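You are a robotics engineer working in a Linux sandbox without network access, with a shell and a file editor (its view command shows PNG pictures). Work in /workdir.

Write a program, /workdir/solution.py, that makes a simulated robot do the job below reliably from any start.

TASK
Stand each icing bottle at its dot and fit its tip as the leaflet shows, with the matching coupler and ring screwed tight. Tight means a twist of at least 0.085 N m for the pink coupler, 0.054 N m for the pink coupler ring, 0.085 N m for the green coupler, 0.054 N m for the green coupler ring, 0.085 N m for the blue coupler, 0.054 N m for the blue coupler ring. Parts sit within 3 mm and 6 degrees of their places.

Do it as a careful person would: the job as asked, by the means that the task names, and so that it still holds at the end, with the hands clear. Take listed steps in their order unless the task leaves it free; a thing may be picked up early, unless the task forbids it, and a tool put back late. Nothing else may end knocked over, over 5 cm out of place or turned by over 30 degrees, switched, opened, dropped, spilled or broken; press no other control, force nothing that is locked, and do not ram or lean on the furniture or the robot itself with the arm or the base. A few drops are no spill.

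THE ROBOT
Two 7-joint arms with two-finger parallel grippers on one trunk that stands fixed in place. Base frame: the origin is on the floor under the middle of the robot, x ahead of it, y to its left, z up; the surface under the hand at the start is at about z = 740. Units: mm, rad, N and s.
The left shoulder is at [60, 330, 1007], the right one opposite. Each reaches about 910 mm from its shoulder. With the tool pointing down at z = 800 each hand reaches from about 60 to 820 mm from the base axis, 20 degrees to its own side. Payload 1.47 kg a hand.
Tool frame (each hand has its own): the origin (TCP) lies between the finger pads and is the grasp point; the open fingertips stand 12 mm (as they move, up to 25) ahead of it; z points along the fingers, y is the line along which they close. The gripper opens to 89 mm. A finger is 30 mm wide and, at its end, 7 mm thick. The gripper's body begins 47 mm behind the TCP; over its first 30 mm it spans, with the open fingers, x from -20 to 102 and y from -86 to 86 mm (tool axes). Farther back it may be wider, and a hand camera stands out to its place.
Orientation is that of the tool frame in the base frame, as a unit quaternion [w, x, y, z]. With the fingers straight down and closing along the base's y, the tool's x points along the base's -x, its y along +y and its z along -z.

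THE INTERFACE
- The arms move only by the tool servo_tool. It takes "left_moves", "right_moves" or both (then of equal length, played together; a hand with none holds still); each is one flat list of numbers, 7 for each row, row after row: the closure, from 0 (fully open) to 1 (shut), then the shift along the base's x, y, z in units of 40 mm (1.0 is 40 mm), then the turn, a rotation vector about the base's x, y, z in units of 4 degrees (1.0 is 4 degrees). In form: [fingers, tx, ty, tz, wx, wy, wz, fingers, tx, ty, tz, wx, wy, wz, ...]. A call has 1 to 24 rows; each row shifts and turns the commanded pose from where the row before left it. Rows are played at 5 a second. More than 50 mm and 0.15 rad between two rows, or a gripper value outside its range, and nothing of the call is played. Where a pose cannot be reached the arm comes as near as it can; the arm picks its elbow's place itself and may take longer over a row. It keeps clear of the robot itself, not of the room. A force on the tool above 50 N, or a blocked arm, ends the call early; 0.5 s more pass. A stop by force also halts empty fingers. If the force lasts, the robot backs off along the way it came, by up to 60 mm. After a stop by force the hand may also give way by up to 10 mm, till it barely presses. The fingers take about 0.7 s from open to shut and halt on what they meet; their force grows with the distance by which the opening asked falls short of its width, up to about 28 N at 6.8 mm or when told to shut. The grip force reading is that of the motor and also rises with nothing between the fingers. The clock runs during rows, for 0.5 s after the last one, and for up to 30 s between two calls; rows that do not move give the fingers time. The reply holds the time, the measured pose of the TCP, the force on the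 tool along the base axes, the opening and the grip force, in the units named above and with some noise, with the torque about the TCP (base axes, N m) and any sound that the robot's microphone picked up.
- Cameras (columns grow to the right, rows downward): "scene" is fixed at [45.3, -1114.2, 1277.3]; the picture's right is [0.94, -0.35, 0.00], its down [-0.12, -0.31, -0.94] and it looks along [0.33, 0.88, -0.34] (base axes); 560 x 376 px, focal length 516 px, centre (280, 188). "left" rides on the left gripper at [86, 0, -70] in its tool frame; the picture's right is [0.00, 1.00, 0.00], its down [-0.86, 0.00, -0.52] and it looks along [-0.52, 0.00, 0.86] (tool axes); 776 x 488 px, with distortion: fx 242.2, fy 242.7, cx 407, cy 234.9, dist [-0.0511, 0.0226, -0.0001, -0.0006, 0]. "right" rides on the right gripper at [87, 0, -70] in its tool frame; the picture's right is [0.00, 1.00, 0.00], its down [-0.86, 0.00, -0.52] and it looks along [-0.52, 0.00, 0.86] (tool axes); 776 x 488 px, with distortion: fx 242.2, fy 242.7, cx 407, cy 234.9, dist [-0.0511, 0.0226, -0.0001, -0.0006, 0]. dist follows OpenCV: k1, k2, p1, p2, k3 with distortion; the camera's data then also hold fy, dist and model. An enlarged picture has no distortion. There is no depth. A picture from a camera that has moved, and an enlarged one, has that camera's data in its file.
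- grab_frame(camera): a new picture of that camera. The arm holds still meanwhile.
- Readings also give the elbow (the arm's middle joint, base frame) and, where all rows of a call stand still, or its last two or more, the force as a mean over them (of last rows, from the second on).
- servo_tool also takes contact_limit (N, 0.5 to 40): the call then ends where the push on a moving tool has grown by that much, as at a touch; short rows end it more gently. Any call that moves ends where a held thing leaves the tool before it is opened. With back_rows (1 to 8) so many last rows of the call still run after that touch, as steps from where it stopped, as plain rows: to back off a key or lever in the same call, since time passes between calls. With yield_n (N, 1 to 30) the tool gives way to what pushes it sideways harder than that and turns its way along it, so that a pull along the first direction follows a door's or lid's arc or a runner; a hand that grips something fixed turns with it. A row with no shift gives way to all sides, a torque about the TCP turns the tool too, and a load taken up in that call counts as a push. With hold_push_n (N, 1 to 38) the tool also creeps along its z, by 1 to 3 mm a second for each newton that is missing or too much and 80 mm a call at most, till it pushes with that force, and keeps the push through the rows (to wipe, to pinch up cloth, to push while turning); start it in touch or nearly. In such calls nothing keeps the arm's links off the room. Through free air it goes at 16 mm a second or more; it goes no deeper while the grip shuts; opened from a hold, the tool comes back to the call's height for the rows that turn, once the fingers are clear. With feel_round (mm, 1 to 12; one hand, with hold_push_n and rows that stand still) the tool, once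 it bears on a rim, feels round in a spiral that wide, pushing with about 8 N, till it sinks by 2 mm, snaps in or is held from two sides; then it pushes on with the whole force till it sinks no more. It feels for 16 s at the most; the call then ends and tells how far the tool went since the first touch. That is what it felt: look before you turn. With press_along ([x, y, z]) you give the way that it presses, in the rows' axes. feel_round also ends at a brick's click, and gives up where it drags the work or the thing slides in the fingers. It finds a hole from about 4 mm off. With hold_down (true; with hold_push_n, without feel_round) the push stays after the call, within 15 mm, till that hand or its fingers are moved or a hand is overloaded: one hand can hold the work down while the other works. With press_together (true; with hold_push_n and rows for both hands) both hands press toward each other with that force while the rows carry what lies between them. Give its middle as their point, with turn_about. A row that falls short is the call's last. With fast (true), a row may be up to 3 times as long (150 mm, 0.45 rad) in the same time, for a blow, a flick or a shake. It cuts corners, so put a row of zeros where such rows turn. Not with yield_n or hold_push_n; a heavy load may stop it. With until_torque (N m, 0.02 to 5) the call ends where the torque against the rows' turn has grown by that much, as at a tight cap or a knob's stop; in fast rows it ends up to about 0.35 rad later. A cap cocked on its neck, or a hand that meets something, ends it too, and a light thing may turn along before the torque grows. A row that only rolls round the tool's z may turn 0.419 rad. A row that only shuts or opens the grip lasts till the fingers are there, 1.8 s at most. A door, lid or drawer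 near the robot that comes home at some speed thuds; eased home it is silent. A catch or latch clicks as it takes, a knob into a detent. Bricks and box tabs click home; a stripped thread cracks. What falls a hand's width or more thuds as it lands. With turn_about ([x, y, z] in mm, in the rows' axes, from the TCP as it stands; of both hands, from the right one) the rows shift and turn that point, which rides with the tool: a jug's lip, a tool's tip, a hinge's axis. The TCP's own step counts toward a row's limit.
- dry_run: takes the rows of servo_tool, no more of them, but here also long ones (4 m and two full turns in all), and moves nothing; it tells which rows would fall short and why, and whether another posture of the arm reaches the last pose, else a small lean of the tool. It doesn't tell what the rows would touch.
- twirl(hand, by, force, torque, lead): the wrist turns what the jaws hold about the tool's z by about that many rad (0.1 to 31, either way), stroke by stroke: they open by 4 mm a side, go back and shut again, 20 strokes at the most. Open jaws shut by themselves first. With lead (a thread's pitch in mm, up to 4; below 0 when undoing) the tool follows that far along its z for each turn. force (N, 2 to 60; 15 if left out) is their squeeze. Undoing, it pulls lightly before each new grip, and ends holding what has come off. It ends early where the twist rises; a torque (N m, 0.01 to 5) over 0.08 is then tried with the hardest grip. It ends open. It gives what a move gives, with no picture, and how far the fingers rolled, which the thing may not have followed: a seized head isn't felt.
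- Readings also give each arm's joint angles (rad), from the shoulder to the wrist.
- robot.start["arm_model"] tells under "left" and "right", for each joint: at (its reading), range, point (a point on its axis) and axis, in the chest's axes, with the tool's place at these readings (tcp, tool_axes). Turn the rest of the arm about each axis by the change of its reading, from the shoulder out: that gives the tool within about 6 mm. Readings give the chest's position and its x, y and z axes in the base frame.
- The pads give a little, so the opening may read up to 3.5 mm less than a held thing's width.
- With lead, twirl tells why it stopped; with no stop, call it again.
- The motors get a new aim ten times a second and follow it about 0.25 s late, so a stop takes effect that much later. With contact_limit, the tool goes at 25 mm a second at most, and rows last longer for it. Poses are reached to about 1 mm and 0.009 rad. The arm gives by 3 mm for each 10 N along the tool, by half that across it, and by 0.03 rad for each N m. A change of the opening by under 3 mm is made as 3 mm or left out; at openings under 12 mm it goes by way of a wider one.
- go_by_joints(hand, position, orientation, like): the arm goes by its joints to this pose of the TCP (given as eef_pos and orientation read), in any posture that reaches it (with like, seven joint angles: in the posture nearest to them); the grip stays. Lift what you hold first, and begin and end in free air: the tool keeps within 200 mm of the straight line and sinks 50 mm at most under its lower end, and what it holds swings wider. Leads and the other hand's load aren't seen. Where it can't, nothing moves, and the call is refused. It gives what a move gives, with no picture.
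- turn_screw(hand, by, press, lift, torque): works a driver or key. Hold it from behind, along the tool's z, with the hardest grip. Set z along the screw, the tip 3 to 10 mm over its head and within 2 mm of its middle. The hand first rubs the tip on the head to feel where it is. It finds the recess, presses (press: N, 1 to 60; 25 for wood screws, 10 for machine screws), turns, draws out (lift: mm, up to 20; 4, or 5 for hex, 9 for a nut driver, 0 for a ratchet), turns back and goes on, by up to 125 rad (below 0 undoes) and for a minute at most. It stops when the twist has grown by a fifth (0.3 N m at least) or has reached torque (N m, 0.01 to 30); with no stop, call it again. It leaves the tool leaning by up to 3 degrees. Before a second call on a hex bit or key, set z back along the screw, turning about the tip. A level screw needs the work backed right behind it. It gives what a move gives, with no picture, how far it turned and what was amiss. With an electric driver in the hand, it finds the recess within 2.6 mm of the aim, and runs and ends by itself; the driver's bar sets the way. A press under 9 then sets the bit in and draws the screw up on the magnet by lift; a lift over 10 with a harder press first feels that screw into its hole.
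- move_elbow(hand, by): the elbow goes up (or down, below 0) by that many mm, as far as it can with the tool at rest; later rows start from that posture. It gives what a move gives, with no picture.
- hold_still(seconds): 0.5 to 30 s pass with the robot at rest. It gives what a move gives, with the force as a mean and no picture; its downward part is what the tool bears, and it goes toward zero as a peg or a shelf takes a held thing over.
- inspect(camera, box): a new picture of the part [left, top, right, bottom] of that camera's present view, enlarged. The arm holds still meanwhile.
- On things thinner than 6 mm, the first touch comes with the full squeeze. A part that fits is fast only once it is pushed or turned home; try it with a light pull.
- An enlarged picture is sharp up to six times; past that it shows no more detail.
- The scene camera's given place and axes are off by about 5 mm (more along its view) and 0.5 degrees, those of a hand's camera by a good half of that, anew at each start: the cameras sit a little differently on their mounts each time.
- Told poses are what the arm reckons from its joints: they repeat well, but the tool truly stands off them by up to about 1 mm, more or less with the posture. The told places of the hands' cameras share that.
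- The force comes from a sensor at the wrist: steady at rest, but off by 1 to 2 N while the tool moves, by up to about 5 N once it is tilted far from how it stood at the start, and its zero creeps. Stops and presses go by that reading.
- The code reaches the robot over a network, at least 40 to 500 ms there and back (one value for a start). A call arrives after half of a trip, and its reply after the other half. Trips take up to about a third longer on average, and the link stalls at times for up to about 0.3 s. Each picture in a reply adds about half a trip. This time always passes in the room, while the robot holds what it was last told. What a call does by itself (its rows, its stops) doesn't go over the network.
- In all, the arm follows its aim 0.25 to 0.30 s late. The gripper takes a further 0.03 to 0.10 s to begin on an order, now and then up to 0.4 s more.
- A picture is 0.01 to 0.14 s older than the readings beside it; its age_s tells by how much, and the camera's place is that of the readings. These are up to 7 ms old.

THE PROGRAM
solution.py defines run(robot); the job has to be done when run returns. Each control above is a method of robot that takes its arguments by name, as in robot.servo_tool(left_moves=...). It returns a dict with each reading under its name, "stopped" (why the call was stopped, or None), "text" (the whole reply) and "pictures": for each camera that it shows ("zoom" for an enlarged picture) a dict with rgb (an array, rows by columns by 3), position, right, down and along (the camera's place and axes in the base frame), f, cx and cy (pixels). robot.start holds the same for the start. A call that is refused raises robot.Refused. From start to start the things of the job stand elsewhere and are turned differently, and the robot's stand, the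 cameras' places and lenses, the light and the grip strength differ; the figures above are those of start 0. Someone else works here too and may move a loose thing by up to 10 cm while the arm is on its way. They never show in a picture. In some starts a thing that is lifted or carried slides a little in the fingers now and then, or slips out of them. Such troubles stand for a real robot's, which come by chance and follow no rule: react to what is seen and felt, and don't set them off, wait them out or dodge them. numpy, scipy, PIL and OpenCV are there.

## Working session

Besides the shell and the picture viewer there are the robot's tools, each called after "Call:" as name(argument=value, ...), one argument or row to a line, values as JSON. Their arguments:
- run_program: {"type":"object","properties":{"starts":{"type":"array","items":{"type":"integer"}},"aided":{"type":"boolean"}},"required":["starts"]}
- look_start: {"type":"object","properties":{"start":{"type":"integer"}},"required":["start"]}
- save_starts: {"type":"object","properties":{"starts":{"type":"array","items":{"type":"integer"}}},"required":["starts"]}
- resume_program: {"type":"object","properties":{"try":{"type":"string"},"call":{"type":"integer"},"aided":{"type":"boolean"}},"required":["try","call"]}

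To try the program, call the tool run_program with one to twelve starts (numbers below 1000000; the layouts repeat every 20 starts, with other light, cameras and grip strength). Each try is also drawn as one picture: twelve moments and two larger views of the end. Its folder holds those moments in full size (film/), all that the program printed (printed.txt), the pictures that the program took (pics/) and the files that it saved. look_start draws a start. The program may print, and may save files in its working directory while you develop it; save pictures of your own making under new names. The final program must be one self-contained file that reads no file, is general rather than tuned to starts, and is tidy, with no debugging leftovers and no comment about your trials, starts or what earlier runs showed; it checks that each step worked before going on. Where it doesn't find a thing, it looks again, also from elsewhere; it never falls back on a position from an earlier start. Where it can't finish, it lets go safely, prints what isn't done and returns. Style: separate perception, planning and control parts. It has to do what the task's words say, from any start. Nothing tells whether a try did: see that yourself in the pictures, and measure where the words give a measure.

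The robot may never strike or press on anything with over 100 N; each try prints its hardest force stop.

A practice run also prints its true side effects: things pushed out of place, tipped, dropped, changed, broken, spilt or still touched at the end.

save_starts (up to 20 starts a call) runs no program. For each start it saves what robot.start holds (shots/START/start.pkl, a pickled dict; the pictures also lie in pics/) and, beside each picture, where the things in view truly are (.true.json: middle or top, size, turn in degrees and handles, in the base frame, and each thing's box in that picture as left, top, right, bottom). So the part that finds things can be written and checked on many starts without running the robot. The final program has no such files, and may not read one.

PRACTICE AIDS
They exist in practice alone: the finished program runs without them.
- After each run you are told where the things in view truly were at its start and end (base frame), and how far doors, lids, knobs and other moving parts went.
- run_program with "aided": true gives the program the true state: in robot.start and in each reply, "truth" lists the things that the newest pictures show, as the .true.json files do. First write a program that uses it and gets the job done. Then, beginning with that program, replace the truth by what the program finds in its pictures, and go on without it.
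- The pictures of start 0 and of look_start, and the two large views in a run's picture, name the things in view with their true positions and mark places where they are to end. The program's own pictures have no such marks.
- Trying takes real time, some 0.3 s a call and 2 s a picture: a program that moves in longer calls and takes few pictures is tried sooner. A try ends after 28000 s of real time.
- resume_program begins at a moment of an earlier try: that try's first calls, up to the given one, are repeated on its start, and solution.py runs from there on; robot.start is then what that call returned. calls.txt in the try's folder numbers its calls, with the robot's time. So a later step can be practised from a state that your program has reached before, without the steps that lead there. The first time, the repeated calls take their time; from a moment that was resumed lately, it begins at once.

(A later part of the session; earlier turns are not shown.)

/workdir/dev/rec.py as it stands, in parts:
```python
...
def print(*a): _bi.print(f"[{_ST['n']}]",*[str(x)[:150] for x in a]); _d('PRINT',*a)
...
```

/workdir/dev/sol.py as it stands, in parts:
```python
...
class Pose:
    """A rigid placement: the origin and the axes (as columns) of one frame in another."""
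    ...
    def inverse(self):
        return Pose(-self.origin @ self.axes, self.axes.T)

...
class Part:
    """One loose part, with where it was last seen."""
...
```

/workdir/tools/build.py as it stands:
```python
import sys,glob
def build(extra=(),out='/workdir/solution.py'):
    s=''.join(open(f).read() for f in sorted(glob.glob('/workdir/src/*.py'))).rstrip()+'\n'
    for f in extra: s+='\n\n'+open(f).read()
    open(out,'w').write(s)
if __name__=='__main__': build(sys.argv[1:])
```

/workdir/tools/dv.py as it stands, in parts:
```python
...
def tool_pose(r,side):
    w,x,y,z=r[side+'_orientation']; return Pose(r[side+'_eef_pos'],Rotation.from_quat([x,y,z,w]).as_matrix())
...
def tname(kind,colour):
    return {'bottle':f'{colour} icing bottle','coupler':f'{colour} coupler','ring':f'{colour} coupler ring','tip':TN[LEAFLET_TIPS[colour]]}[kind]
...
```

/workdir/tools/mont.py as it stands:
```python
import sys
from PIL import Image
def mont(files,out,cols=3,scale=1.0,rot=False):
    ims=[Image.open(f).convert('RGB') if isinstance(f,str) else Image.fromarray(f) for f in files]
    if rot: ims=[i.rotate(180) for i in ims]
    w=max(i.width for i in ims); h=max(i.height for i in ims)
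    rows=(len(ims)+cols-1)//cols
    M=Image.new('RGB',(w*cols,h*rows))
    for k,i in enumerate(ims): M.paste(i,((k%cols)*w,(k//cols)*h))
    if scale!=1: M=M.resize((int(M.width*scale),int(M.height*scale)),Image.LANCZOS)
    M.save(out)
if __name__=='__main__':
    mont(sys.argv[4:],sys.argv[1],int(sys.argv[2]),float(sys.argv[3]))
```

Call:
run_program(
  starts=[520,521,523,524,525,526,527,528,529,530,531,532],
  aided=true,
)

```text
start 520: the program ran to its end; ended at 806 s after 334 calls; force stops 0; side effects: none; picture: runs/026_start520/film.png
truly, at the start (base frame, mm): icing bottle stand middle [465.0, 36.0, 758.0], turned -171.0 degrees; pink icing bottle middle [444.0, 271.0, 787.0], turned 48.0 degrees; gold star tip middle [539.0, -212.0, 757.0], turned 66.0 degrees; green icing bottle middle [502.0, 526.0, 787.0], turned 127.0 degrees; copper leaf tip middle [574.0, -85.0, 757.0], turned 49.0 degrees; blue icing bottle middle [583.0, 300.0, 787.0], turned 54.0 degrees; steel round tip middle [665.0, -212.0, 757.0], turned -40.0 degrees; pink coupler middle [471.0, 351.0, 757.0], turned -120.0 degrees; pink coupler ring middle [504.0, -145.0, 746.0], turned -36.0 degrees; green coupler middle [400.0, 350.0, 757.0], turned 53.0 degrees; green coupler ring middle [481.0, -365.0, 746.0], turned -165.0 degrees; blue coupler middle [307.0, 414.0, 757.0], turned 109.0 degrees; blue coupler ring middle [394.0, -121.0, 746.0], turned -103.0 degrees
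truly, at the end (base frame, mm): icing bottle stand middle [465.0, 36.0, 758.0], turned -171.0 degrees; pink icing bottle middle [550.0, 38.0, 793.0], turned 7.0 degrees; gold star tip middle [550.0, 38.0, 870.0], turned 74.0 degrees; green icing bottle middle [466.0, 25.0, 793.0], turned 97.0 degrees; copper leaf tip middle [466.0, 25.0, 870.0], turned 32.0 degrees; blue icing bottle middle [382.0, 13.0, 793.0], turned 97.0 degrees; steel round tip middle [382.0, 12.0, 870.0], turned -38.0 degrees; pink coupler middle [550.0, 38.0, 846.0], turned -129.0 degrees; pink coupler ring middle [550.0, 38.0, 852.0], turned -38.0 degrees; green coupler middle [466.0, 25.0, 846.0], turned 56.0 degrees; green coupler ring middle [466.0, 25.0, 852.0], turned -165.0 degrees; blue coupler middle [382.0, 13.0, 846.0], turned 148.0 degrees; blue coupler ring middle [382.0, 13.0, 852.0], turned -106.0 degrees; icing bottle leaflet middle [768.0, 108.0, 873.0], turned -89.0 degrees
[334] All three bottles are fitted.
calls 334 time 805

start 521: the program ran to its end; ended at 3336 s after 1548 calls; force stops 0; side effects: none; picture: runs/026_start521/film.png
truly, at the start (base frame, mm): icing bottle stand middle [470.0, -122.0, 758.0], turned -9.0 degrees; pink icing bottle middle [423.0, 32.0, 787.0], turned -74.0 degrees; gold star tip middle [588.0, -405.0, 757.0], turned -41.0 degrees; green icing bottle middle [536.0, 312.0, 787.0], turned -3.0 degrees; copper leaf tip middle [497.0, -296.0, 757.0], turned -55.0 degrees; blue icing bottle middle [559.0, 50.0, 787.0], turned -115.0 degrees; steel round tip middle [444.0, -229.0, 757.0], turned 73.0 degrees; pink coupler middle [309.0, 100.0, 757.0], turned 111.0 degrees; pink coupler ring middle [445.0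, -421.0, 746.0], turned -121.0 degrees; green coupler middle [501.0, 164.0, 757.0], turned -52.0 degrees; green coupler ring middle [300.0, -487.0, 746.0], turned -92.0 degrees; blue coupler middle [321.0, 271.0, 757.0], turned -85.0 degrees; blue coupler ring middle [313.0, -252.0, 746.0], turned 138.0 degrees; icing bottle leaflet middle [761.0, -41.0, 873.0], turned -80.0 degrees
truly, at the end (base frame, mm): icing bottle stand middle [470.0, -122.0, 758.0], turned -9.0 degrees; pink icing bottle middle [388.0, -100.0, 793.0], turned -99.0 degrees; gold star tip middle [387.0, -100.0, 870.0], turned -39.0 degrees; green icing bottle middle [473.0, -112.0, 793.0], turned -9.0 degrees; copper leaf tip middle [473.0, -112.0, 870.0], turned -53.0 degrees; blue icing bottle middle [556.0, -126.0, 793.0], turned 171.0 degrees; steel round tip middle [289.0, -244.0, 749.0], turned 126.0 degrees; pink coupler middle [388.0, -100.0, 846.0], turned 116.0 degrees; pink coupler ring middle [388.0, -100.0, 852.0], turned -99.0 degrees; green coupler middle [473.0, -112.0, 846.0], turned -58.0 degrees; green coupler ring middle [473.0, -112.0, 852.0], turned -91.0 degrees; blue coupler middle [556.0, -126.0, 846.0], turned -84.0 degrees; blue coupler ring middle [298.0, -236.0, 755.0], turned 115.0 degrees; icing bottle leaflet middle [770.0, -42.0, 873.0], turned -83.0 degrees
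[124] blue bottle: it will not go in
[380] blue ring: the steel tip is not in its place
[381] blue ring: stopped in row 13 (right hand): the held thing left the tool; the commanded pose is now the measured one
[470] steel tip: it is not to be seen
[554] blue coupler: it is not to be seen
[655] blue bottle: the arm fell short
[761] blue coupler: it is not to be seen
[871] steel tip: it is not to be seen
[942] steel tip: it is not to be seen
[1007] steel tip: it is not to be seen
[1092] steel tip: it is not where it was
[1155] steel tip: it is not to be seen
[1232] steel tip: it is not to be seen
[1297] steel tip: it is not to be seen
[1374] steel tip: it is not to be seen
[1469] steel tip: it is not to be seen
[1535] steel tip: it is not to be seen
[1548] Not done: steel tip, blue ring
calls 1548 time 3334

start 523: the program ran to its end; ended at 771 s after 323 calls; force stops 0; side effects: none; picture: runs/026_start523/film.png
truly, at the start (base frame, mm): icing bottle stand middle [537.0, -103.0, 758.0], turned -88.0 degrees; pink icing bottle middle [540.0, 89.0, 787.0], turned 150.0 degrees; gold star tip middle [697.0, -398.0, 757.0], turned 143.0 degrees; green icing bottle middle [618.0, 201.0, 787.0], turned -15.0 degrees; copper leaf tip middle [529.0, -348.0, 757.0], turned 31.0 degrees; blue icing bottle middle [666.0, -37.0, 787.0], turned 72.0 degrees; steel round tip middle [494.0, -285.0, 757.0], turned 157.0 degrees; pink coupler middle [414.0, 43.0, 757.0], turned 144.0 degrees; pink coupler ring middle [359.0, -384.0, 746.0], turned -130.0 degrees; green coupler middle [475.0, 159.0, 757.0], turned -42.0 degrees; green coupler ring middle [495.0, -416.0, 746.0], turned 112.0 degrees; blue coupler middle [415.0, 347.0, 757.0], turned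 -52.0 degrees; blue coupler ring middle [452.0, -171.0, 746.0], turned -1.0 degrees; icing bottle leaflet middle [825.0, 43.0, 873.0], turned -86.0 degrees
truly, at the end (base frame, mm): icing bottle stand middle [537.0, -103.0, 758.0], turned -88.0 degrees; pink icing bottle middle [544.0, -18.0, 793.0], turned 90.0 degrees; gold star tip middle [544.0, -17.0, 870.0], turned 150.0 degrees; green icing bottle middle [547.0, -102.0, 793.0], turned -89.0 degrees; copper leaf tip middle [547.0, -102.0, 870.0], turned 62.0 degrees; blue icing bottle middle [550.0, -188.0, 793.0], turned 90.0 degrees; steel round tip middle [550.0, -187.0, 870.0], turned 166.0 degrees; pink coupler middle [544.0, -18.0, 846.0], turned 127.0 degrees; pink coupler ring middle [544.0, -18.0, 852.0], turned -134.0 degrees; green coupler middle [547.0, -102.0, 846.0], turned -49.0 degrees; green coupler ring middle [547.0, -102.0, 852.0], turned 116.0 degrees; blue coupler middle [550.0, -188.0, 846.0], turned -59.0 degrees; blue coupler ring middle [550.0, -188.0, 852.0], turned 6.0 degrees; icing bottle leaflet middle [825.0, 43.0, 873.0], turned -86.0 degrees
[323] All three bottles are fitted.
calls 323 time 770

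start 524: the program ran to its end; ended at 892 s after 324 calls; force stops 0; side effects: none; picture: runs/026_start524/film.png
truly, at the start (base frame, mm): icing bottle stand middle [534.0, 84.0, 758.0], turned 101.0 degrees; pink icing bottle middle [741.0, 317.0, 787.0], turned -90.0 degrees; gold star tip middle [525.0, -238.0, 757.0], turned 111.0 degrees; green icing bottle middle [496.0, 502.0, 787.0], turned -18.0 degrees; copper leaf tip middle [674.0, -45.0, 757.0], turned -167.0 degrees; blue icing bottle middle [619.0, 276.0, 787.0], turned -26.0 degrees; steel round tip middle [574.0, -175.0, 757.0], turned 48.0 degrees; pink coupler middle [419.0, 209.0, 757.0], turned 21.0 degrees; pink coupler ring middle [451.0, -191.0, 746.0], turned 121.0 degrees; green coupler middle [497.0, 288.0, 757.0], turned -156.0 degrees; green coupler ring middle [451.0, -289.0, 746.0], turned 144.0 degrees; blue coupler middle [417.0, 388.0, 757.0], turned -171.0 degrees; blue coupler ring middle [506.0, -138.0, 746.0], turned -18.0 degrees
truly, at the end (base frame, mm): icing bottle stand middle [534.0, 84.0, 758.0], turned 101.0 degrees; pink icing bottle middle [540.0, -1.0, 793.0], turned -81.0 degrees; gold star tip middle [540.0, -2.0, 870.0], turned 116.0 degrees; green icing bottle middle [524.0, 82.0, 793.0], turned -81.0 degrees; copper leaf tip middle [524.0, 82.0, 870.0], turned -167.0 degrees; blue icing bottle middle [507.0, 165.0, 793.0], turned -80.0 degrees; steel round tip middle [508.0, 165.0, 870.0], turned 49.0 degrees; pink coupler middle [540.0, -1.0, 846.0], turned 18.0 degrees; pink coupler ring middle [540.0, -1.0, 852.0], turned 118.0 degrees; green coupler middle [524.0, 82.0, 846.0], turned -150.0 degrees; green coupler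 ring middle [524.0, 82.0, 852.0], turned -168.0 degrees; blue coupler middle [507.0, 165.0, 846.0], turned -171.0 degrees; blue coupler ring middle [507.0, 165.0, 852.0], turned 7.0 degrees; icing bottle leaflet middle [841.0, -45.0, 873.0], turned -78.0 degrees
[324] All three bottles are fitted.
calls 324 time 890

start 525: the program ran to its end; ended at 960 s after 335 calls; force stops 0; side effects: none; picture: runs/026_start525/film.png
truly, at the start (base frame, mm): icing bottle stand middle [564.0, -32.0, 758.0], turned -117.0 degrees; pink icing bottle middle [733.0, 303.0, 787.0], turned -35.0 degrees; gold star tip middle [659.0, -271.0, 757.0], turned -114.0 degrees; green icing bottle middle [776.0, 383.0, 787.0], turned -121.0 degrees; copper leaf tip middle [712.0, -270.0, 757.0], turned -157.0 degrees; blue icing bottle middle [671.0, 163.0, 787.0], turned 49.0 degrees; steel round tip middle [653.0, -208.0, 757.0], turned -19.0 degrees; pink coupler middle [526.0, 180.0, 757.0], turned -12.0 degrees; pink coupler ring middle [504.0, -355.0, 746.0], turned 140.0 degrees; green coupler middle [597.0, 209.0, 757.0], turned 17.0 degrees; green coupler ring middle [497.0, -487.0, 746.0], turned 6.0 degrees; blue coupler middle [485.0, 394.0, 757.0], turned -45.0 degrees; blue coupler ring middle [486.0, -245.0, 746.0], turned 3.0 degrees
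truly, at the end (base frame, mm): icing bottle stand middle [564.0, -32.0, 758.0], turned -117.0 degrees; pink icing bottle middle [612.0, 39.0, 793.0], turned -28.0 degrees; gold star tip middle [612.0, 39.0, 870.0], turned -117.0 degrees; green icing bottle middle [572.0, -37.0, 793.0], turned 151.0 degrees; copper leaf tip middle [573.0, -37.0, 870.0], turned -89.0 degrees; blue icing bottle middle [533.0, -113.0, 793.0], turned -29.0 degrees; steel round tip middle [533.0, -113.0, 870.0], turned -12.0 degrees; pink coupler middle [612.0, 39.0, 846.0], turned -8.0 degrees; pink coupler ring middle [612.0, 39.0, 852.0], turned 147.0 degrees; green coupler middle [572.0, -37.0, 846.0], turned 8.0 degrees; green coupler ring middle [572.0, -37.0, 852.0], turned 24.0 degrees; blue coupler middle [533.0, -113.0, 846.0], turned -38.0 degrees; blue coupler ring middle [533.0, -113.0, 852.0], turned 3.0 degrees; icing bottle leaflet middle [878.0, -137.0, 873.0], turned -98.0 degrees
[335] All three bottles are fitted.
calls 335 time 956

start 526: the program ran to its end; ended at 976 s after 403 calls; force stops 0; side effects: none; picture: runs/026_start526/film.png
truly, at the start (base frame, mm): icing bottle stand middle [486.0, -131.0, 758.0], turned 0.0 degrees; pink icing bottle middle [673.0, 179.0, 787.0], turned -118.0 degrees; gold star tip middle [501.0, -335.0, 757.0], turned 22.0 degrees; green icing bottle middle [542.0, 275.0, 787.0], turned -3.0 degrees; copper leaf tip middle [608.0, -255.0, 757.0], turned 93.0 degrees; blue icing bottle middle [539.0, 80.0, 787.0], turned -37.0 degrees; steel round tip middle [560.0, -312.0, 757.0], turned -75.0 degrees; pink coupler middle [444.0, 60.0, 757.0], turned -130.0 degrees; pink coupler ring middle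 [425.0, -378.0, 746.0], turned 177.0 degrees; green coupler middle [318.0, 190.0, 757.0], turned -25.0 degrees; green coupler ring middle [350.0, -466.0, 746.0], turned -117.0 degrees; blue coupler middle [432.0, 334.0, 757.0], turned -40.0 degrees; blue coupler ring middle [438.0, -224.0, 746.0], turned 80.0 degrees; icing bottle leaflet middle [777.0, -155.0, 873.0], turned -89.0 degrees
truly, at the end (base frame, mm): icing bottle stand middle [486.0, -131.0, 758.0], turned 0.0 degrees; pink icing bottle middle [401.0, -121.0, 793.0], turned 178.0 degrees; gold star tip middle [401.0, -121.0, 870.0], turned 22.0 degrees; green icing bottle middle [486.0, -121.0, 793.0], turned -2.0 degrees; copper leaf tip middle [487.0, -121.0, 870.0], turned 80.0 degrees; blue icing bottle middle [571.0, -121.0, 793.0], turned -91.0 degrees; steel round tip middle [571.0, -121.0, 870.0], turned -84.0 degrees; pink coupler middle [401.0, -121.0, 846.0], turned -120.0 degrees; pink coupler ring middle [401.0, -121.0, 852.0], turned 167.0 degrees; green coupler middle [486.0, -121.0, 846.0], turned -48.0 degrees; green coupler ring middle [486.0, -121.0, 852.0], turned -96.0 degrees; blue coupler middle [571.0, -121.0, 846.0], turned -71.0 degrees; blue coupler ring middle [571.0, -121.0, 852.0], turned 117.0 degrees; icing bottle leaflet middle [777.0, -155.0, 873.0], turned -89.0 degrees
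[165] blue coupler: stopped in row 7 (left hand): the held thing left the tool; the commanded pose is now the measured one
[403] All three bottles are fitted.
calls 403 time 974

start 527: the program ran to its end; ended at 856 s after 330 calls; force stops 0; side effects: none; picture: runs/026_start527/film.png
truly, at the start (base frame, mm): icing bottle stand middle [492.0, -28.0, 758.0], turned -125.0 degrees; pink icing bottle middle [563.0, 287.0, 787.0], turned 175.0 degrees; gold star tip middle [631.0, -317.0, 757.0], turned -168.0 degrees; green icing bottle middle [627.0, 359.0, 787.0], turned -55.0 degrees; copper leaf tip middle [530.0, -211.0, 757.0], turned -105.0 degrees; blue icing bottle middle [500.0, 187.0, 787.0], turned -120.0 degrees; steel round tip middle [630.0, -212.0, 757.0], turned 66.0 degrees; pink coupler middle [414.0, 169.0, 757.0], turned -180.0 degrees; pink coupler ring middle [484.0, -271.0, 746.0], turned -30.0 degrees; green coupler middle [416.0, 235.0, 757.0], turned 69.0 degrees; green coupler ring middle [537.0, -355.0, 746.0], turned -164.0 degrees; blue coupler middle [452.0, 325.0, 757.0], turned 175.0 degrees; blue coupler ring middle [423.0, -279.0, 746.0], turned 54.0 degrees; icing bottle leaflet middle [774.0, -30.0, 873.0], turned -91.0 degrees
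truly, at the end (base frame, mm): icing bottle stand middle [492.0, -28.0, 758.0], turned -125.0 degrees; pink icing bottle middle [548.0, 36.0, 793.0], turned 143.0 degrees; gold star tip middle [548.0, 36.0, 870.0], turned -148.0 degrees; green icing bottle middle [500.0, -34.0, 793.0], turned -37.0 degrees; copper leaf tip middle [500.0, -34.0, 870.0], turned -102.0 degrees; blue icing bottle middle [451.0, -104.0, 793.0], turned -126.0 degrees; steel round tip middle [451.0, -104.0, 870.0], turned 84.0 degrees; pink coupler middle [548.0, 36.0, 846.0], turned 172.0 degrees; pink coupler ring middle [548.0, 36.0, 852.0], turned -32.0 degrees; green coupler middle [500.0, -34.0, 846.0], turned 71.0 degrees; green coupler ring middle [500.0, -34.0, 852.0], turned -174.0 degrees; blue coupler middle [451.0, -104.0, 846.0], turned 171.0 degrees; blue coupler ring middle [451.0, -104.0, 852.0], turned 58.0 degrees; icing bottle leaflet middle [774.0, -30.0, 873.0], turned -91.0 degrees
[330] All three bottles are fitted.
calls 330 time 853

start 528: the program ran to its end; ended at 774 s after 318 calls; force stops 0; side effects: none; picture: runs/026_start528/film.png
truly, at the start (base frame, mm): icing bottle stand middle [420.0, -177.0, 758.0], turned -98.0 degrees; pink icing bottle middle [637.0, 106.0, 787.0], turned 66.0 degrees; gold star tip middle [443.0, -396.0, 757.0], turned -174.0 degrees; green icing bottle middle [555.0, 221.0, 787.0], turned 11.0 degrees; copper leaf tip middle [481.0, -413.0, 757.0], turned -176.0 degrees; blue icing bottle middle [511.0, 31.0, 787.0], turned 25.0 degrees; steel round tip middle [579.0, -305.0, 757.0], turned 36.0 degrees; pink coupler middle [285.0, 24.0, 757.0], turned -98.0 degrees; pink coupler ring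 middle [277.0, -391.0, 746.0], turned -31.0 degrees; green coupler middle [353.0, 135.0, 757.0], turned 52.0 degrees; green coupler ring middle [440.0, -478.0, 746.0], turned 13.0 degrees; blue coupler middle [428.0, 110.0, 757.0], turned 0.0 degrees; blue coupler ring middle [309.0, -308.0, 746.0], turned 1.0 degrees; icing bottle leaflet middle [725.0, -199.0, 873.0], turned -84.0 degrees
truly, at the end (base frame, mm): icing bottle stand middle [420.0, -177.0, 758.0], turned -98.0 degrees; pink icing bottle middle [441.0, -94.0, 793.0], turned -9.0 degrees; gold star tip middle [440.0, -94.0, 870.0], turned -164.0 degrees; green icing bottle middle [430.0, -178.0, 793.0], turned -99.0 degrees; copper leaf tip middle [430.0, -178.0, 870.0], turned -177.0 degrees; blue icing bottle middle [419.0, -262.0, 793.0], turned 82.0 degrees; steel round tip middle [419.0, -262.0, 870.0], turned 38.0 degrees; pink coupler middle [441.0, -94.0, 846.0], turned -110.0 degrees; pink coupler ring middle [441.0, -94.0, 852.0], turned -27.0 degrees; green coupler middle [430.0, -178.0, 846.0], turned 60.0 degrees; green coupler ring middle [430.0, -178.0, 852.0], turned 39.0 degrees; blue coupler middle [419.0, -262.0, 846.0], turned 4.0 degrees; blue coupler ring middle [419.0, -262.0, 852.0], turned 6.0 degrees; icing bottle leaflet middle [725.0, -199.0, 873.0], turned -84.0 degrees
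[318] All three bottles are fitted.
calls 318 time 773

start 529: the program ran to its end; ended at 821 s after 305 calls; force stops 0; side effects: none; picture: runs/026_start529/film.png
truly, at the start (base frame, mm): icing bottle stand middle [446.0, -134.0, 758.0], turned -120.0 degrees; pink icing bottle middle [571.0, 184.0, 787.0], turned 33.0 degrees; gold star tip middle [573.0, -455.0, 757.0], turned -131.0 degrees; green icing bottle middle [441.0, 251.0, 787.0], turned 130.0 degrees; copper leaf tip middle [534.0, -380.0, 757.0], turned 62.0 degrees; blue icing bottle middle [500.0, 60.0, 787.0], turned 134.0 degrees; steel round tip middle [503.0, -322.0, 757.0], turned -116.0 degrees; pink coupler middle [302.0, -50.0, 757.0], turned -80.0 degrees; pink coupler ring middle [342.0, -379.0, 746.0], turned -46.0 degrees; green coupler middle [430.0, 71.0, 757.0], turned -172.0 degrees; green coupler ring middle [468.0, -466.0, 746.0], turned 16.0 degrees; blue coupler middle [341.0, 173.0, 757.0], turned 113.0 degrees; blue coupler ring middle [379.0, -318.0, 746.0], turned -81.0 degrees; icing bottle leaflet middle [787.0, -148.0, 873.0], turned -97.0 degrees
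truly, at the end (base frame, mm): icing bottle stand middle [446.0, -134.0, 758.0], turned -120.0 degrees; pink icing bottle middle [497.0, -65.0, 793.0], turned -29.0 degrees; gold star tip middle [497.0, -65.0, 870.0], turned -129.0 degrees; green icing bottle middle [455.0, -138.0, 793.0], turned 150.0 degrees; copper leaf tip middle [455.0, -138.0, 870.0], turned 110.0 degrees; blue icing bottle middle [413.0, -213.0, 793.0], turned 148.0 degrees; steel round tip middle [413.0, -213.0, 870.0], turned -114.0 degrees; pink coupler middle [497.0, -65.0, 846.0], turned -82.0 degrees; pink coupler ring middle [497.0, -65.0, 852.0], turned -34.0 degrees; green coupler middle [455.0, -138.0, 846.0], turned -179.0 degrees; green coupler ring middle [455.0, -138.0, 852.0], turned 17.0 degrees; blue coupler middle [413.0, -213.0, 846.0], turned -171.0 degrees; blue coupler ring middle [413.0, -213.0, 852.0], turned -79.0 degrees; icing bottle leaflet middle [787.0, -148.0, 873.0], turned -97.0 degrees
[305] All three bottles are fitted.
calls 305 time 819

start 530: the program ran to its end; ended at 842 s after 326 calls; force stops 0; side effects: none; picture: runs/026_start530/film.png
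truly, at the start (base frame, mm): icing bottle stand middle [434.0, -72.0, 758.0], turned -91.0 degrees; pink icing bottle middle [468.0, 314.0, 787.0], turned -94.0 degrees; gold star tip middle [489.0, -336.0, 757.0], turned 68.0 degrees; green icing bottle middle [541.0, 302.0, 787.0], turned -171.0 degrees; copper leaf tip middle [377.0, -266.0, 757.0], turned -120.0 degrees; blue icing bottle middle [513.0, 161.0, 787.0], turned 29.0 degrees; steel round tip middle [566.0, -219.0, 757.0], turned -1.0 degrees; pink coupler middle [305.0, 147.0, 757.0], turned 123.0 degrees; pink coupler ring middle [301.0, -251.0, 746.0], turned 32.0 degrees; green coupler middle [401.0, 135.0, 757.0], turned -55.0 degrees; green coupler ring middle [333.0, -420.0, 746.0], turned 50.0 degrees; blue coupler middle [317.0, 358.0, 757.0], turned 159.0 degrees; blue coupler ring middle [262.0, -101.0, 746.0], turned -172.0 degrees; icing bottle leaflet middle [732.0, -66.0, 873.0], turned -82.0 degrees
truly, at the end (base frame, mm): icing bottle stand middle [434.0, -72.0, 758.0], turned -91.0 degrees; pink icing bottle middle [445.0, 12.0, 793.0], turned -91.0 degrees; gold star tip middle [445.0, 12.0, 870.0], turned 80.0 degrees; green icing bottle middle [444.0, -73.0, 793.0], turned 88.0 degrees; copper leaf tip middle [443.0, -73.0, 870.0], turned -97.0 degrees; blue icing bottle middle [442.0, -158.0, 793.0], turned -2.0 degrees; steel round tip middle [443.0, -158.0, 870.0], turned -5.0 degrees; pink coupler middle [445.0, 12.0, 846.0], turned 135.0 degrees; pink coupler ring middle [445.0, 12.0, 852.0], turned 26.0 degrees; green coupler middle [444.0, -73.0, 846.0], turned -44.0 degrees; green coupler ring middle [444.0, -73.0, 852.0], turned 58.0 degrees; blue coupler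 middle [442.0, -158.0, 846.0], turned 161.0 degrees; blue coupler ring middle [442.0, -158.0, 852.0], turned 162.0 degrees; icing bottle leaflet middle [732.0, -66.0, 873.0], turned -82.0 degrees
[326] All three bottles are fitted.
calls 326 time 840

start 531: the program ran to its end; ended at 1066 s after 433 calls; force stops 0; side effects: none; picture: runs/026_start531/film.png
truly, at the start (base frame, mm): icing bottle stand middle [443.0, -61.0, 758.0], turned 14.0 degrees; pink icing bottle middle [528.0, 238.0, 787.0], turned 132.0 degrees; gold star tip middle [552.0, -381.0, 757.0], turned 162.0 degrees; green icing bottle middle [406.0, 406.0, 787.0], turned 109.0 degrees; copper leaf tip middle [545.0, -210.0, 757.0], turned -58.0 degrees; blue icing bottle middle [559.0, 119.0, 787.0], turned 114.0 degrees; steel round tip middle [574.0, -290.0, 757.0], turned 127.0 degrees; pink coupler middle [359.0, 103.0, 757.0], turned 65.0 degrees; pink coupler ring middle [301.0, -302.0, 746.0], turned 55.0 degrees; green coupler middle [434.0, 60.0, 757.0], turned 161.0 degrees; green coupler ring middle [345.0, -411.0, 746.0], turned -28.0 degrees; blue coupler middle [316.0, 250.0, 757.0], turned -155.0 degrees; blue coupler ring middle [304.0, -185.0, 746.0], turned -4.0 degrees
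truly, at the end (base frame, mm): icing bottle stand middle [443.0, -61.0, 758.0], turned 14.0 degrees; pink icing bottle middle [358.0, -72.0, 793.0], turned 103.0 degrees; gold star tip middle [358.0, -72.0, 870.0], turned 165.0 degrees; green icing bottle middle [441.0, -52.0, 793.0], turned -166.0 degrees; copper leaf tip middle [441.0, -51.0, 870.0], turned -54.0 degrees; blue icing bottle middle [522.0, -31.0, 793.0], turned 104.0 degrees; steel round tip middle [522.0, -31.0, 870.0], turned 140.0 degrees; pink coupler middle [358.0, -72.0, 846.0], turned 63.0 degrees; pink coupler ring middle [358.0, -72.0, 852.0], turned 74.0 degrees; green coupler middle [441.0, -52.0, 846.0], turned 140.0 degrees; green coupler ring middle [441.0, -52.0, 852.0], turned -23.0 degrees; blue coupler middle [522.0, -31.0, 846.0], turned -161.0 degrees; blue coupler ring middle [522.0, -31.0, 852.0], turned -2.0 degrees; icing bottle leaflet middle [767.0, -88.0, 873.0], turned -91.0 degrees
[42] pink bottle: stopped in row 8 (left hand): the held thing left the tool; the commanded pose is now the measured one
[86] pink bottle: stopped in row 5 (left hand): the held thing left the tool; the commanded pose is now the measured one
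[306] steel tip: stopped in row 9 (right hand): the held thing left the tool; the commanded pose is now the measured one
[339] steel tip: it is not to be seen in its place
[433] All three bottles are fitted.
calls 433 time 1063

start 532: the program ran to its end; ended at 796 s after 336 calls; force stops 0; side effects: none; picture: runs/026_start532/film.png
truly, at the start (base frame, mm): icing bottle stand middle [561.0, 18.0, 758.0], turned -34.0 degrees; pink icing bottle middle [759.0, 234.0, 787.0], turned -2.0 degrees; gold star tip middle [610.0, -244.0, 757.0], turned -75.0 degrees; green icing bottle middle [678.0, 402.0, 787.0], turned 149.0 degrees; copper leaf tip middle [664.0, -188.0, 757.0], turned -49.0 degrees; blue icing bottle middle [684.0, 194.0, 787.0], turned 91.0 degrees; steel round tip middle [628.0, -304.0, 757.0], turned 119.0 degrees; pink coupler middle [567.0, 271.0, 757.0], turned -39.0 degrees; pink coupler ring middle [438.0, -246.0, 746.0], turned -8.0 degrees; green coupler middle [487.0, 371.0, 757.0], turned -176.0 degrees; green coupler ring middle [573.0, -346.0, 746.0], turned 1.0 degrees; blue coupler middle [561.0, 367.0, 757.0], turned -10.0 degrees; blue coupler ring middle [503.0, -152.0, 746.0], turned -80.0 degrees
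truly, at the end (base frame, mm): icing bottle stand middle [561.0, 18.0, 758.0], turned -34.0 degrees; pink icing bottle middle [496.0, 74.0, 793.0], turned -35.0 degrees; gold star tip middle [496.0, 74.0, 870.0], turned -103.0 degrees; green icing bottle middle [566.0, 27.0, 793.0], turned 145.0 degrees; copper leaf tip middle [566.0, 27.0, 870.0], turned -58.0 degrees; blue icing bottle middle [636.0, -21.0, 793.0], turned 56.0 degrees; steel round tip middle [636.0, -21.0, 870.0], turned 117.0 degrees; pink coupler middle [496.0, 74.0, 846.0], turned -33.0 degrees; pink coupler ring middle [496.0, 74.0, 852.0], turned -10.0 degrees; green coupler middle [566.0, 27.0, 846.0], turned 178.0 degrees; green coupler ring middle [566.0, 27.0, 852.0], turned 7.0 degrees; blue coupler middle [636.0, -21.0, 846.0], turned 45.0 degrees; blue coupler ring middle [636.0, -21.0, 852.0], turned -86.0 degrees; icing bottle leaflet middle [911.0, 101.0, 873.0], turned -88.0 degrees
[336] All three bottles are fitted.
calls 336 time 795
```

```bash
cd /workdir; python dev/stats.py "runs/026_start521" | cut -c1-150 | head -20; awk -F'[][ ]' '$2>=362 && $2<=400' runs/026_start521/detail.txt | sed -E "s/ +/ /g" | cut -c1-165; awk -F'[][ ]' '$2>=96 && $2<=140' runs/026_start521/detail.txt | sed -E "s/ +/ /g" | cut -c1-165
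```

```text
runs/026_start521
   [48] slide pink icing bottle [ 0.  -0.1  6.2] tilt 0->0 z793 touch
   [78] slide green icing bottle [-0.1  0.7  6.1] tilt 0->0 z838 
   [323] slide gold star tip [-0.4 -0.  -4.8] tilt 0->0 z870 touch
   [323] slide pink coupler [-0.4 -0.  -4.8] tilt 0->0 z846 touch
   [351] slide copper leaf tip [ 0.1  0.8 -5.3] tilt 0->0 z870 touch
   [351] slide green coupler [ 1.1 -0.3 -5.3] tilt 0->0 z846 touch
   [370] slide blue coupler ring [ 0.2  0.3 -3.2] tilt 0->0 z919 
   [377] slide steel round tip [ -0.   -0.3 -33.8] tilt 0->0 z870 touch
   [378] slide steel round tip [-0.9 -0.8 -5.2] tilt 0->1 z872 touch
   [378] slide blue coupler [ 0.4 -1.3 -5.2] tilt 0->1 z848 touch
   [379] moved blue icing bottle [556.0, -125.0, 795.0]->[556.0, -124.0, 852.0] tilt 1 yaw 171.0->171.0
   [381] moved blue icing bottle [556.0, -124.0, 852.0]->[386.0, -204.0, 762.0] tilt 90 yaw 171.0->27.0
   [381] DROP steel round tip [555.0, -125.0, 929.0]->[294.0, -251.0, 750.0] tilt 116 yaw 112.0->127.0
   [381] DROP blue coupler [556.0, -124.0, 905.0]->[339.0, -228.0, 762.0] tilt 90 yaw -84.0->-63.0
   [606] moved blue coupler [339.0, -228.0, 762.0]->[381.0, 21.0, 784.0] tilt 90 yaw -63.0->-68.0
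   [607] moved blue coupler [381.0, 21.0, 784.0]->[382.0, 20.0, 762.0] tilt 90 yaw -68.0->-68.0
   [625] slide blue icing bottle [-0.   0.1  0.5] tilt 90->0 z807 
   [625] moved blue coupler [382.0, 20.0, 762.0]->[430.0, 40.0, 860.0] tilt 0 yaw -68.0->-54.0
   [626] moved blue coupler [430.0, 40.0, 860.0]->[431.0, 40.0, 840.0] tilt 0 yaw -54.0->-54.0
[369 771s] match_gripped blue ring pic 83 e0.69 p0.85 s1.00 moved [-0.6 0.4 -0. ] [0. 0. 0.] err [-0.1 0.2 0.5] tilt 0
[371 775s] match_held blue ring pic 84 e0.69 p0.86 s1.00 moved [ 0.2 -0. -3.8] [ 0. -0.1 -0. ] err [-0.2 -0.1 -0.1] tilt 0
[371 775s] match_near steel tip pic 84 e0.59 p0.01 s0.62 moved [-0.3 -0.1 -0. ] [0. 0. 0.] err [ 0. -0.1 0. ] tilt 0
[378 785s] touch [556.4, -124.6, 876.3] [0.0, -0.7, -1.9]
[380 786s] match_held blue ring pic 85 e0.41 p0.73 s1.00 moved [ 0. -0. -0.] [ 0. 0.2 -0. ] err [-0. -0.9 -0.5] tilt 1
[380 786s] match_near steel tip pic 85 e0.11 p0.00 s0.62 moved [-2.3 -0.3 -0. ] [0. 0. 0.] err [-1.8 0.2 59. ] tilt 1
[380 786s] PRINT blue ring: the steel tip is not in its place
[381 790s] STOP servo_tool stopped in row 13 (right hand): the held thing left the tool; the commanded pose is now the measured one
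[381 790s] PRINT blue ring: stopped in row 13 (right hand): the held thing left the tool; the commanded pose is now the measured one
[386 797s] match_seated pink ring pic 87 e0.61 p0.97 s0.87 moved [ 0.2 -0.4 -0.6] [0. 0. 0.] err [-0.5 -0.5 -0.1] tilt 0
[387 797s] match_seated green ring pic 88 e0.59 p0.98 s0.85 moved [-0.1 -0.8 -1.1] [ 0. -0. -0.] err [ 0.1 -0.1 -0.6] tilt 0
[388 797s] match_seated steel tip pic 89 e0.10 p0.05 s0.68 moved [ -0. 3. -12.3] [ 0. -0. -0.] err [-134. -257.7 -132.1] tilt 114
[389 797s] match_seated blue ring pic 90 e0.07 p0.00 s0.92 moved [ 0. -0.1 -8.3] [0. 0. 0.] err [-125.5 -252.2 -103.6] tilt 113
[392 800s] match_seated steel tip pic 92 e0.08 p0.01 s0.62 moved [ 0. -2.9 -8. ] [0. 0. 0.] err [ 89.7 -282. -127.5] tilt 114
[395 804s] match_seated steel tip pic 94 e0.07 p0.02 s0.67 moved [-0. 2.5 -9. ] [-0. -0. -0.] err [-196.2 -215.2 -128.8] tilt 114
[395 804s] check_stand pink ring green ring blue coupler steel tip cpu 1.1
[102 157s] match_gripped blue bottle pic 26 e0.61 p0.82 s0.93 moved [-0.2 0. -0. ] [ 0. -0. -0.3] err [-0.6 -1.1 0. ] tilt 0
[104 160s] match_held blue bottle pic 27 e0.59 p0.88 s0.93 moved [0.2 0. 0.1] [-0. 0.3 0. ] err [-0.3 -0.5 -0.4] tilt 0
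[108 165s] touch [557.2, -124.1, 841.1] [-0.1, 0.0, -1.7]
[110 166s] match_held blue bottle pic 28 e0.57 p0.86 s0.93 moved [0.2 0. 0.1] [-0. 0.2 0. ] err [-0.1 -1. 0.2] tilt 0
[116 173s] touch [557.1, -124.3, 840.6] [-0.2, -0.1, -1.3]
[118 174s] match_held blue bottle pic 29 e0.58 p0.88 s0.93 moved [ 0.2 -0. -0. ] [ 0. 0.2 -0. ] err [-0.3 -0.7 -0.3] tilt 0
[123 181s] touch [557.1, -124.8, 841.6] [-0.5, -0.3, -0.1]
[124 182s] PRINT blue bottle: it will not go in
[131 194s] match_seated pink bottle pic 31 e0.78 p0.98 s0.74 moved [-0.9 -0.4 0.6] [-0. 0. 0.7] err [-0.5 -0.6 0.6] tilt 0
[132 194s] match_seated green bottle pic 32 e0.70 p0.97 s0.80 moved [-0.7 -0.5 0.4] [ 0. -0. -0.1] err [-0.6 -0.8 0.4] tilt 0
[133 194s] match_seated blue bottle pic 33 e0.12 p0.53 s0.79 moved [-0. -2.7 0.6] [ 0. -0. -0.4] err [175.8 -8.7 -5. ] tilt 0
[133 194s] check_stand pink bottle green bottle blue bottle cpu 0.5
[137 202s] match_near blue bottle pic 35 e0.61 p0.72 s0.89 moved [-0.7 0.2 -0. ] [ 0. -0. -0.3] err [ 0.5 -0.2 0. ] tilt 0
[137 202s] match_near blue bottle pic 35 e0.61 p0.72 s0.89 moved [0. 0. 0.] [-0. 0. 0.] err [ 0.5 -0.2 0. ] tilt 0
[137 202s] search blue bottle [559.3 51.4 787. ] lean 0 truth [[559.0, 51.0, 787.0], 0] cpu 1.4
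[138 202s] choose blue bottle right [559.3 51.4 808.4] h66 t0 o62 true=True -> [ 556.3 -124.9 814.4] h-9 t0 home=True c10.9 cpu 0.1
```

```bash
cd /workdir && cat > dev/t31.py <<'EOF'
import sys; sys.path.insert(0,'/workdir/tools')
from dv import *
from collections import defaultdict
G=defaultdict(list)
for d in sorted(sum((glob.glob(a) for a in sys.argv[1:]),[])):
    L=pickle.load(open(d+'/log.pkl','rb')); E=[x for x in L['log'] if not isinstance(x[2],str)]
    for e in L['episodes']:
        if e['f']!='match_held': continue
        n=e['call']; h=e['side']; part=Part(*e['part']); r=next(x[2] for x in E[n-1::-1] if h+'_eef_pos' in x[2])
        hold=tool_pose(r,h).inverse()@Pose(*e['result']); last=None
        for i in range(n,min(n+12,len(E))):
            name,k,r=E[i]
            if name!='servo_tool': break
            if k.get('contact_limit'): last=i
            elif last: break
        if last is None: continue
        r=E[last][2]; z=(tool_pose(r,h)@hold).origin[2]-746-part.kind.entry
        T={t['name']:t for t in r.get('truth') or []}; t=T.get(tname(*e['part'])); b=T.get(tname('bottle',e['part'][1]))
        tz=t['foot_top_z'][0]-746-part.kind.entry if t else np.nan
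        G[part.step].append((z,tz,bool(r['stopped']),r[h+'_wrist_force'][2]))
        if z>1.3 or z<-3.5: print(d[-12:],last+1,part.name,f'z {z:.1f} true {tz:.1f} bottle',b and b['centre'][2],r[h+'_wrist_force'],(r['stopped'] or '')[:30],len(E[last][1][h+'_moves'])//7)
for k,a in G.items():
    a=np.array(a); print(k,len(a),'z',np.percentile(a[:,0],[0,5,50,95,100]),'true',np.nanpercentile(a[:,1],[0,5,50,95,100]),'stopped',a[:,2].mean().round(2),'Fz',np.percentile(a[:,3],[0,50,100]))
EOF
python dev/t31.py "runs/018*" "runs/026*" "runs/023*"; python - <<'EOF'
import pickle
L=pickle.load(open('/workdir/runs/026_start521/log.pkl','rb')); E=[x for x in L['log'] if not isinstance(x[2],str)]
for i in (375,376,377,378):
    n,k,e=E[i]; print(i+1,len(k['right_moves'])//7,round(sum(k['right_moves'][3::7])*40,1),k.get('contact_limit'),e['right_eef_pos'],e['right_wrist_force'],e['time'],e['stopped'])
EOF
```

```text
018_start409 70 green bottle z 27.3 true 27.0 bottle 820.0 [-0.9, 0.3, -0.8] stopped in row 4 (left hand):  8
018_start414 287 green ring z 3.1 true 3.0 bottle 793.0 [-0.4, 0.3, 0.6] stopped in row 4 (right hand): 8
018_start414 295 green ring z 3.3 true 3.0 bottle 793.0 [-0.5, 0.1, 0.7] stopped in row 4 (right hand): 8
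018_start414 325 blue ring z 3.2 true 3.0 bottle 793.0 [-0.5, -0.2, 0.9] stopped in row 5 (right hand): 8
018_start414 334 blue ring z 3.4 true 3.0 bottle 793.0 [0.0, -0.2, 1.0] stopped in row 4 (right hand): 8
018_start414 343 blue ring z -3.6 true 0.0 bottle 793.0 [-0.8, -0.1, 1.0] stopped in row 8 (right hand): 8
018_start415 278 pink ring z 3.0 true 3.0 bottle 793.0 [0.2, 0.4, 0.5] stopped in row 5 (left hand):  8
018_start415 285 pink ring z 3.4 true 3.0 bottle 793.0 [-0.6, 0.2, 0.8] stopped in row 5 (left hand):  8
023_start446 636 green ring z 2.8 true 3.0 bottle 793.0 [-0.2, -0.1, -0.8] stopped in row 4 (right hand): 7
026_start520 72 green bottle z 25.7 true 26.0 bottle 819.0 [-0.1, 0.1, -1.5] stopped in row 4 (left hand):  8
026_start521 49 pink bottle z 6.0 true 0.0 bottle 793.0 [-0.5, -0.4, 0.6] stopped in row 4 (right hand): 8
026_start521 54 pink bottle z 26.1 true 26.0 bottle 819.0 [0.1, -0.5, -1.3] stopped in row 4 (right hand): 8
026_start521 108 blue bottle z 26.6 true 26.0 bottle 819.0 [-0.1, 0.0, -1.7] stopped in row 4 (right hand): 8
026_start521 116 blue bottle z 26.0 true 26.0 bottle 819.0 [-0.2, -0.1, -1.3] stopped in row 4 (right hand): 8
026_start521 123 blue bottle z 27.0 true 27.0 bottle 820.0 [-0.5, -0.3, -0.1] stopped in row 4 (right hand): 8
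026_start521 378 blue ring z 2.4 true 2.0 bottle 795.0 [0.0, -0.7, -1.9] stopped in row 5 (right hand): 8
026_start525 291 green ring z 2.6 true 3.0 bottle 793.0 [-0.5, -0.3, 0.1] stopped in row 5 (right hand): 8
bottle 92 z [-0.74 -0.45 -0.1  25.84 27.32] true [ 0.  0.  0. 26. 27.] stopped 0.52 Fz [-1.7  0.8  5.8]
coupler 84 z [-1.08 -0.16  0.13  0.48  0.84] true [0. 0. 0. 0. 0.] stopped 0.99 Fz [-0.5  0.4  3.6]
tip 83 z [-2.21 -0.35  0.09  0.43  1.14] true [0. 0. 0. 0. 1.] stopped 1.0 Fz [-0.6  0.5  1.6]
ring 90 z [-3.63 -0.18  0.17  3.08  3.42] true [0. 0. 0. 3. 3.] stopped 1.0 Fz [-1.9  0.5  1.1]
376 3 -0.2 None [556.6, -124.5, 913.3] [0.5, 0.0, 0.1] 781.1 None
377 10 -34.0 3.0 [556.2, -124.3, 879.5] [0.6, 0.1, 0.2] 783.7 None
378 8 -9.6 3.0 [556.4, -124.6, 876.3] [0.0, -0.7, -1.9] 785.2 stopped in row 5 (right hand): the force on the tool changed by as much as was asked; the commanded pose now lies on the row's line, as far along as the tool got
379 4 55.6 None [556.2, -124.0, 932.9] [0.3, 0.0, -1.8] 786.5 None
```

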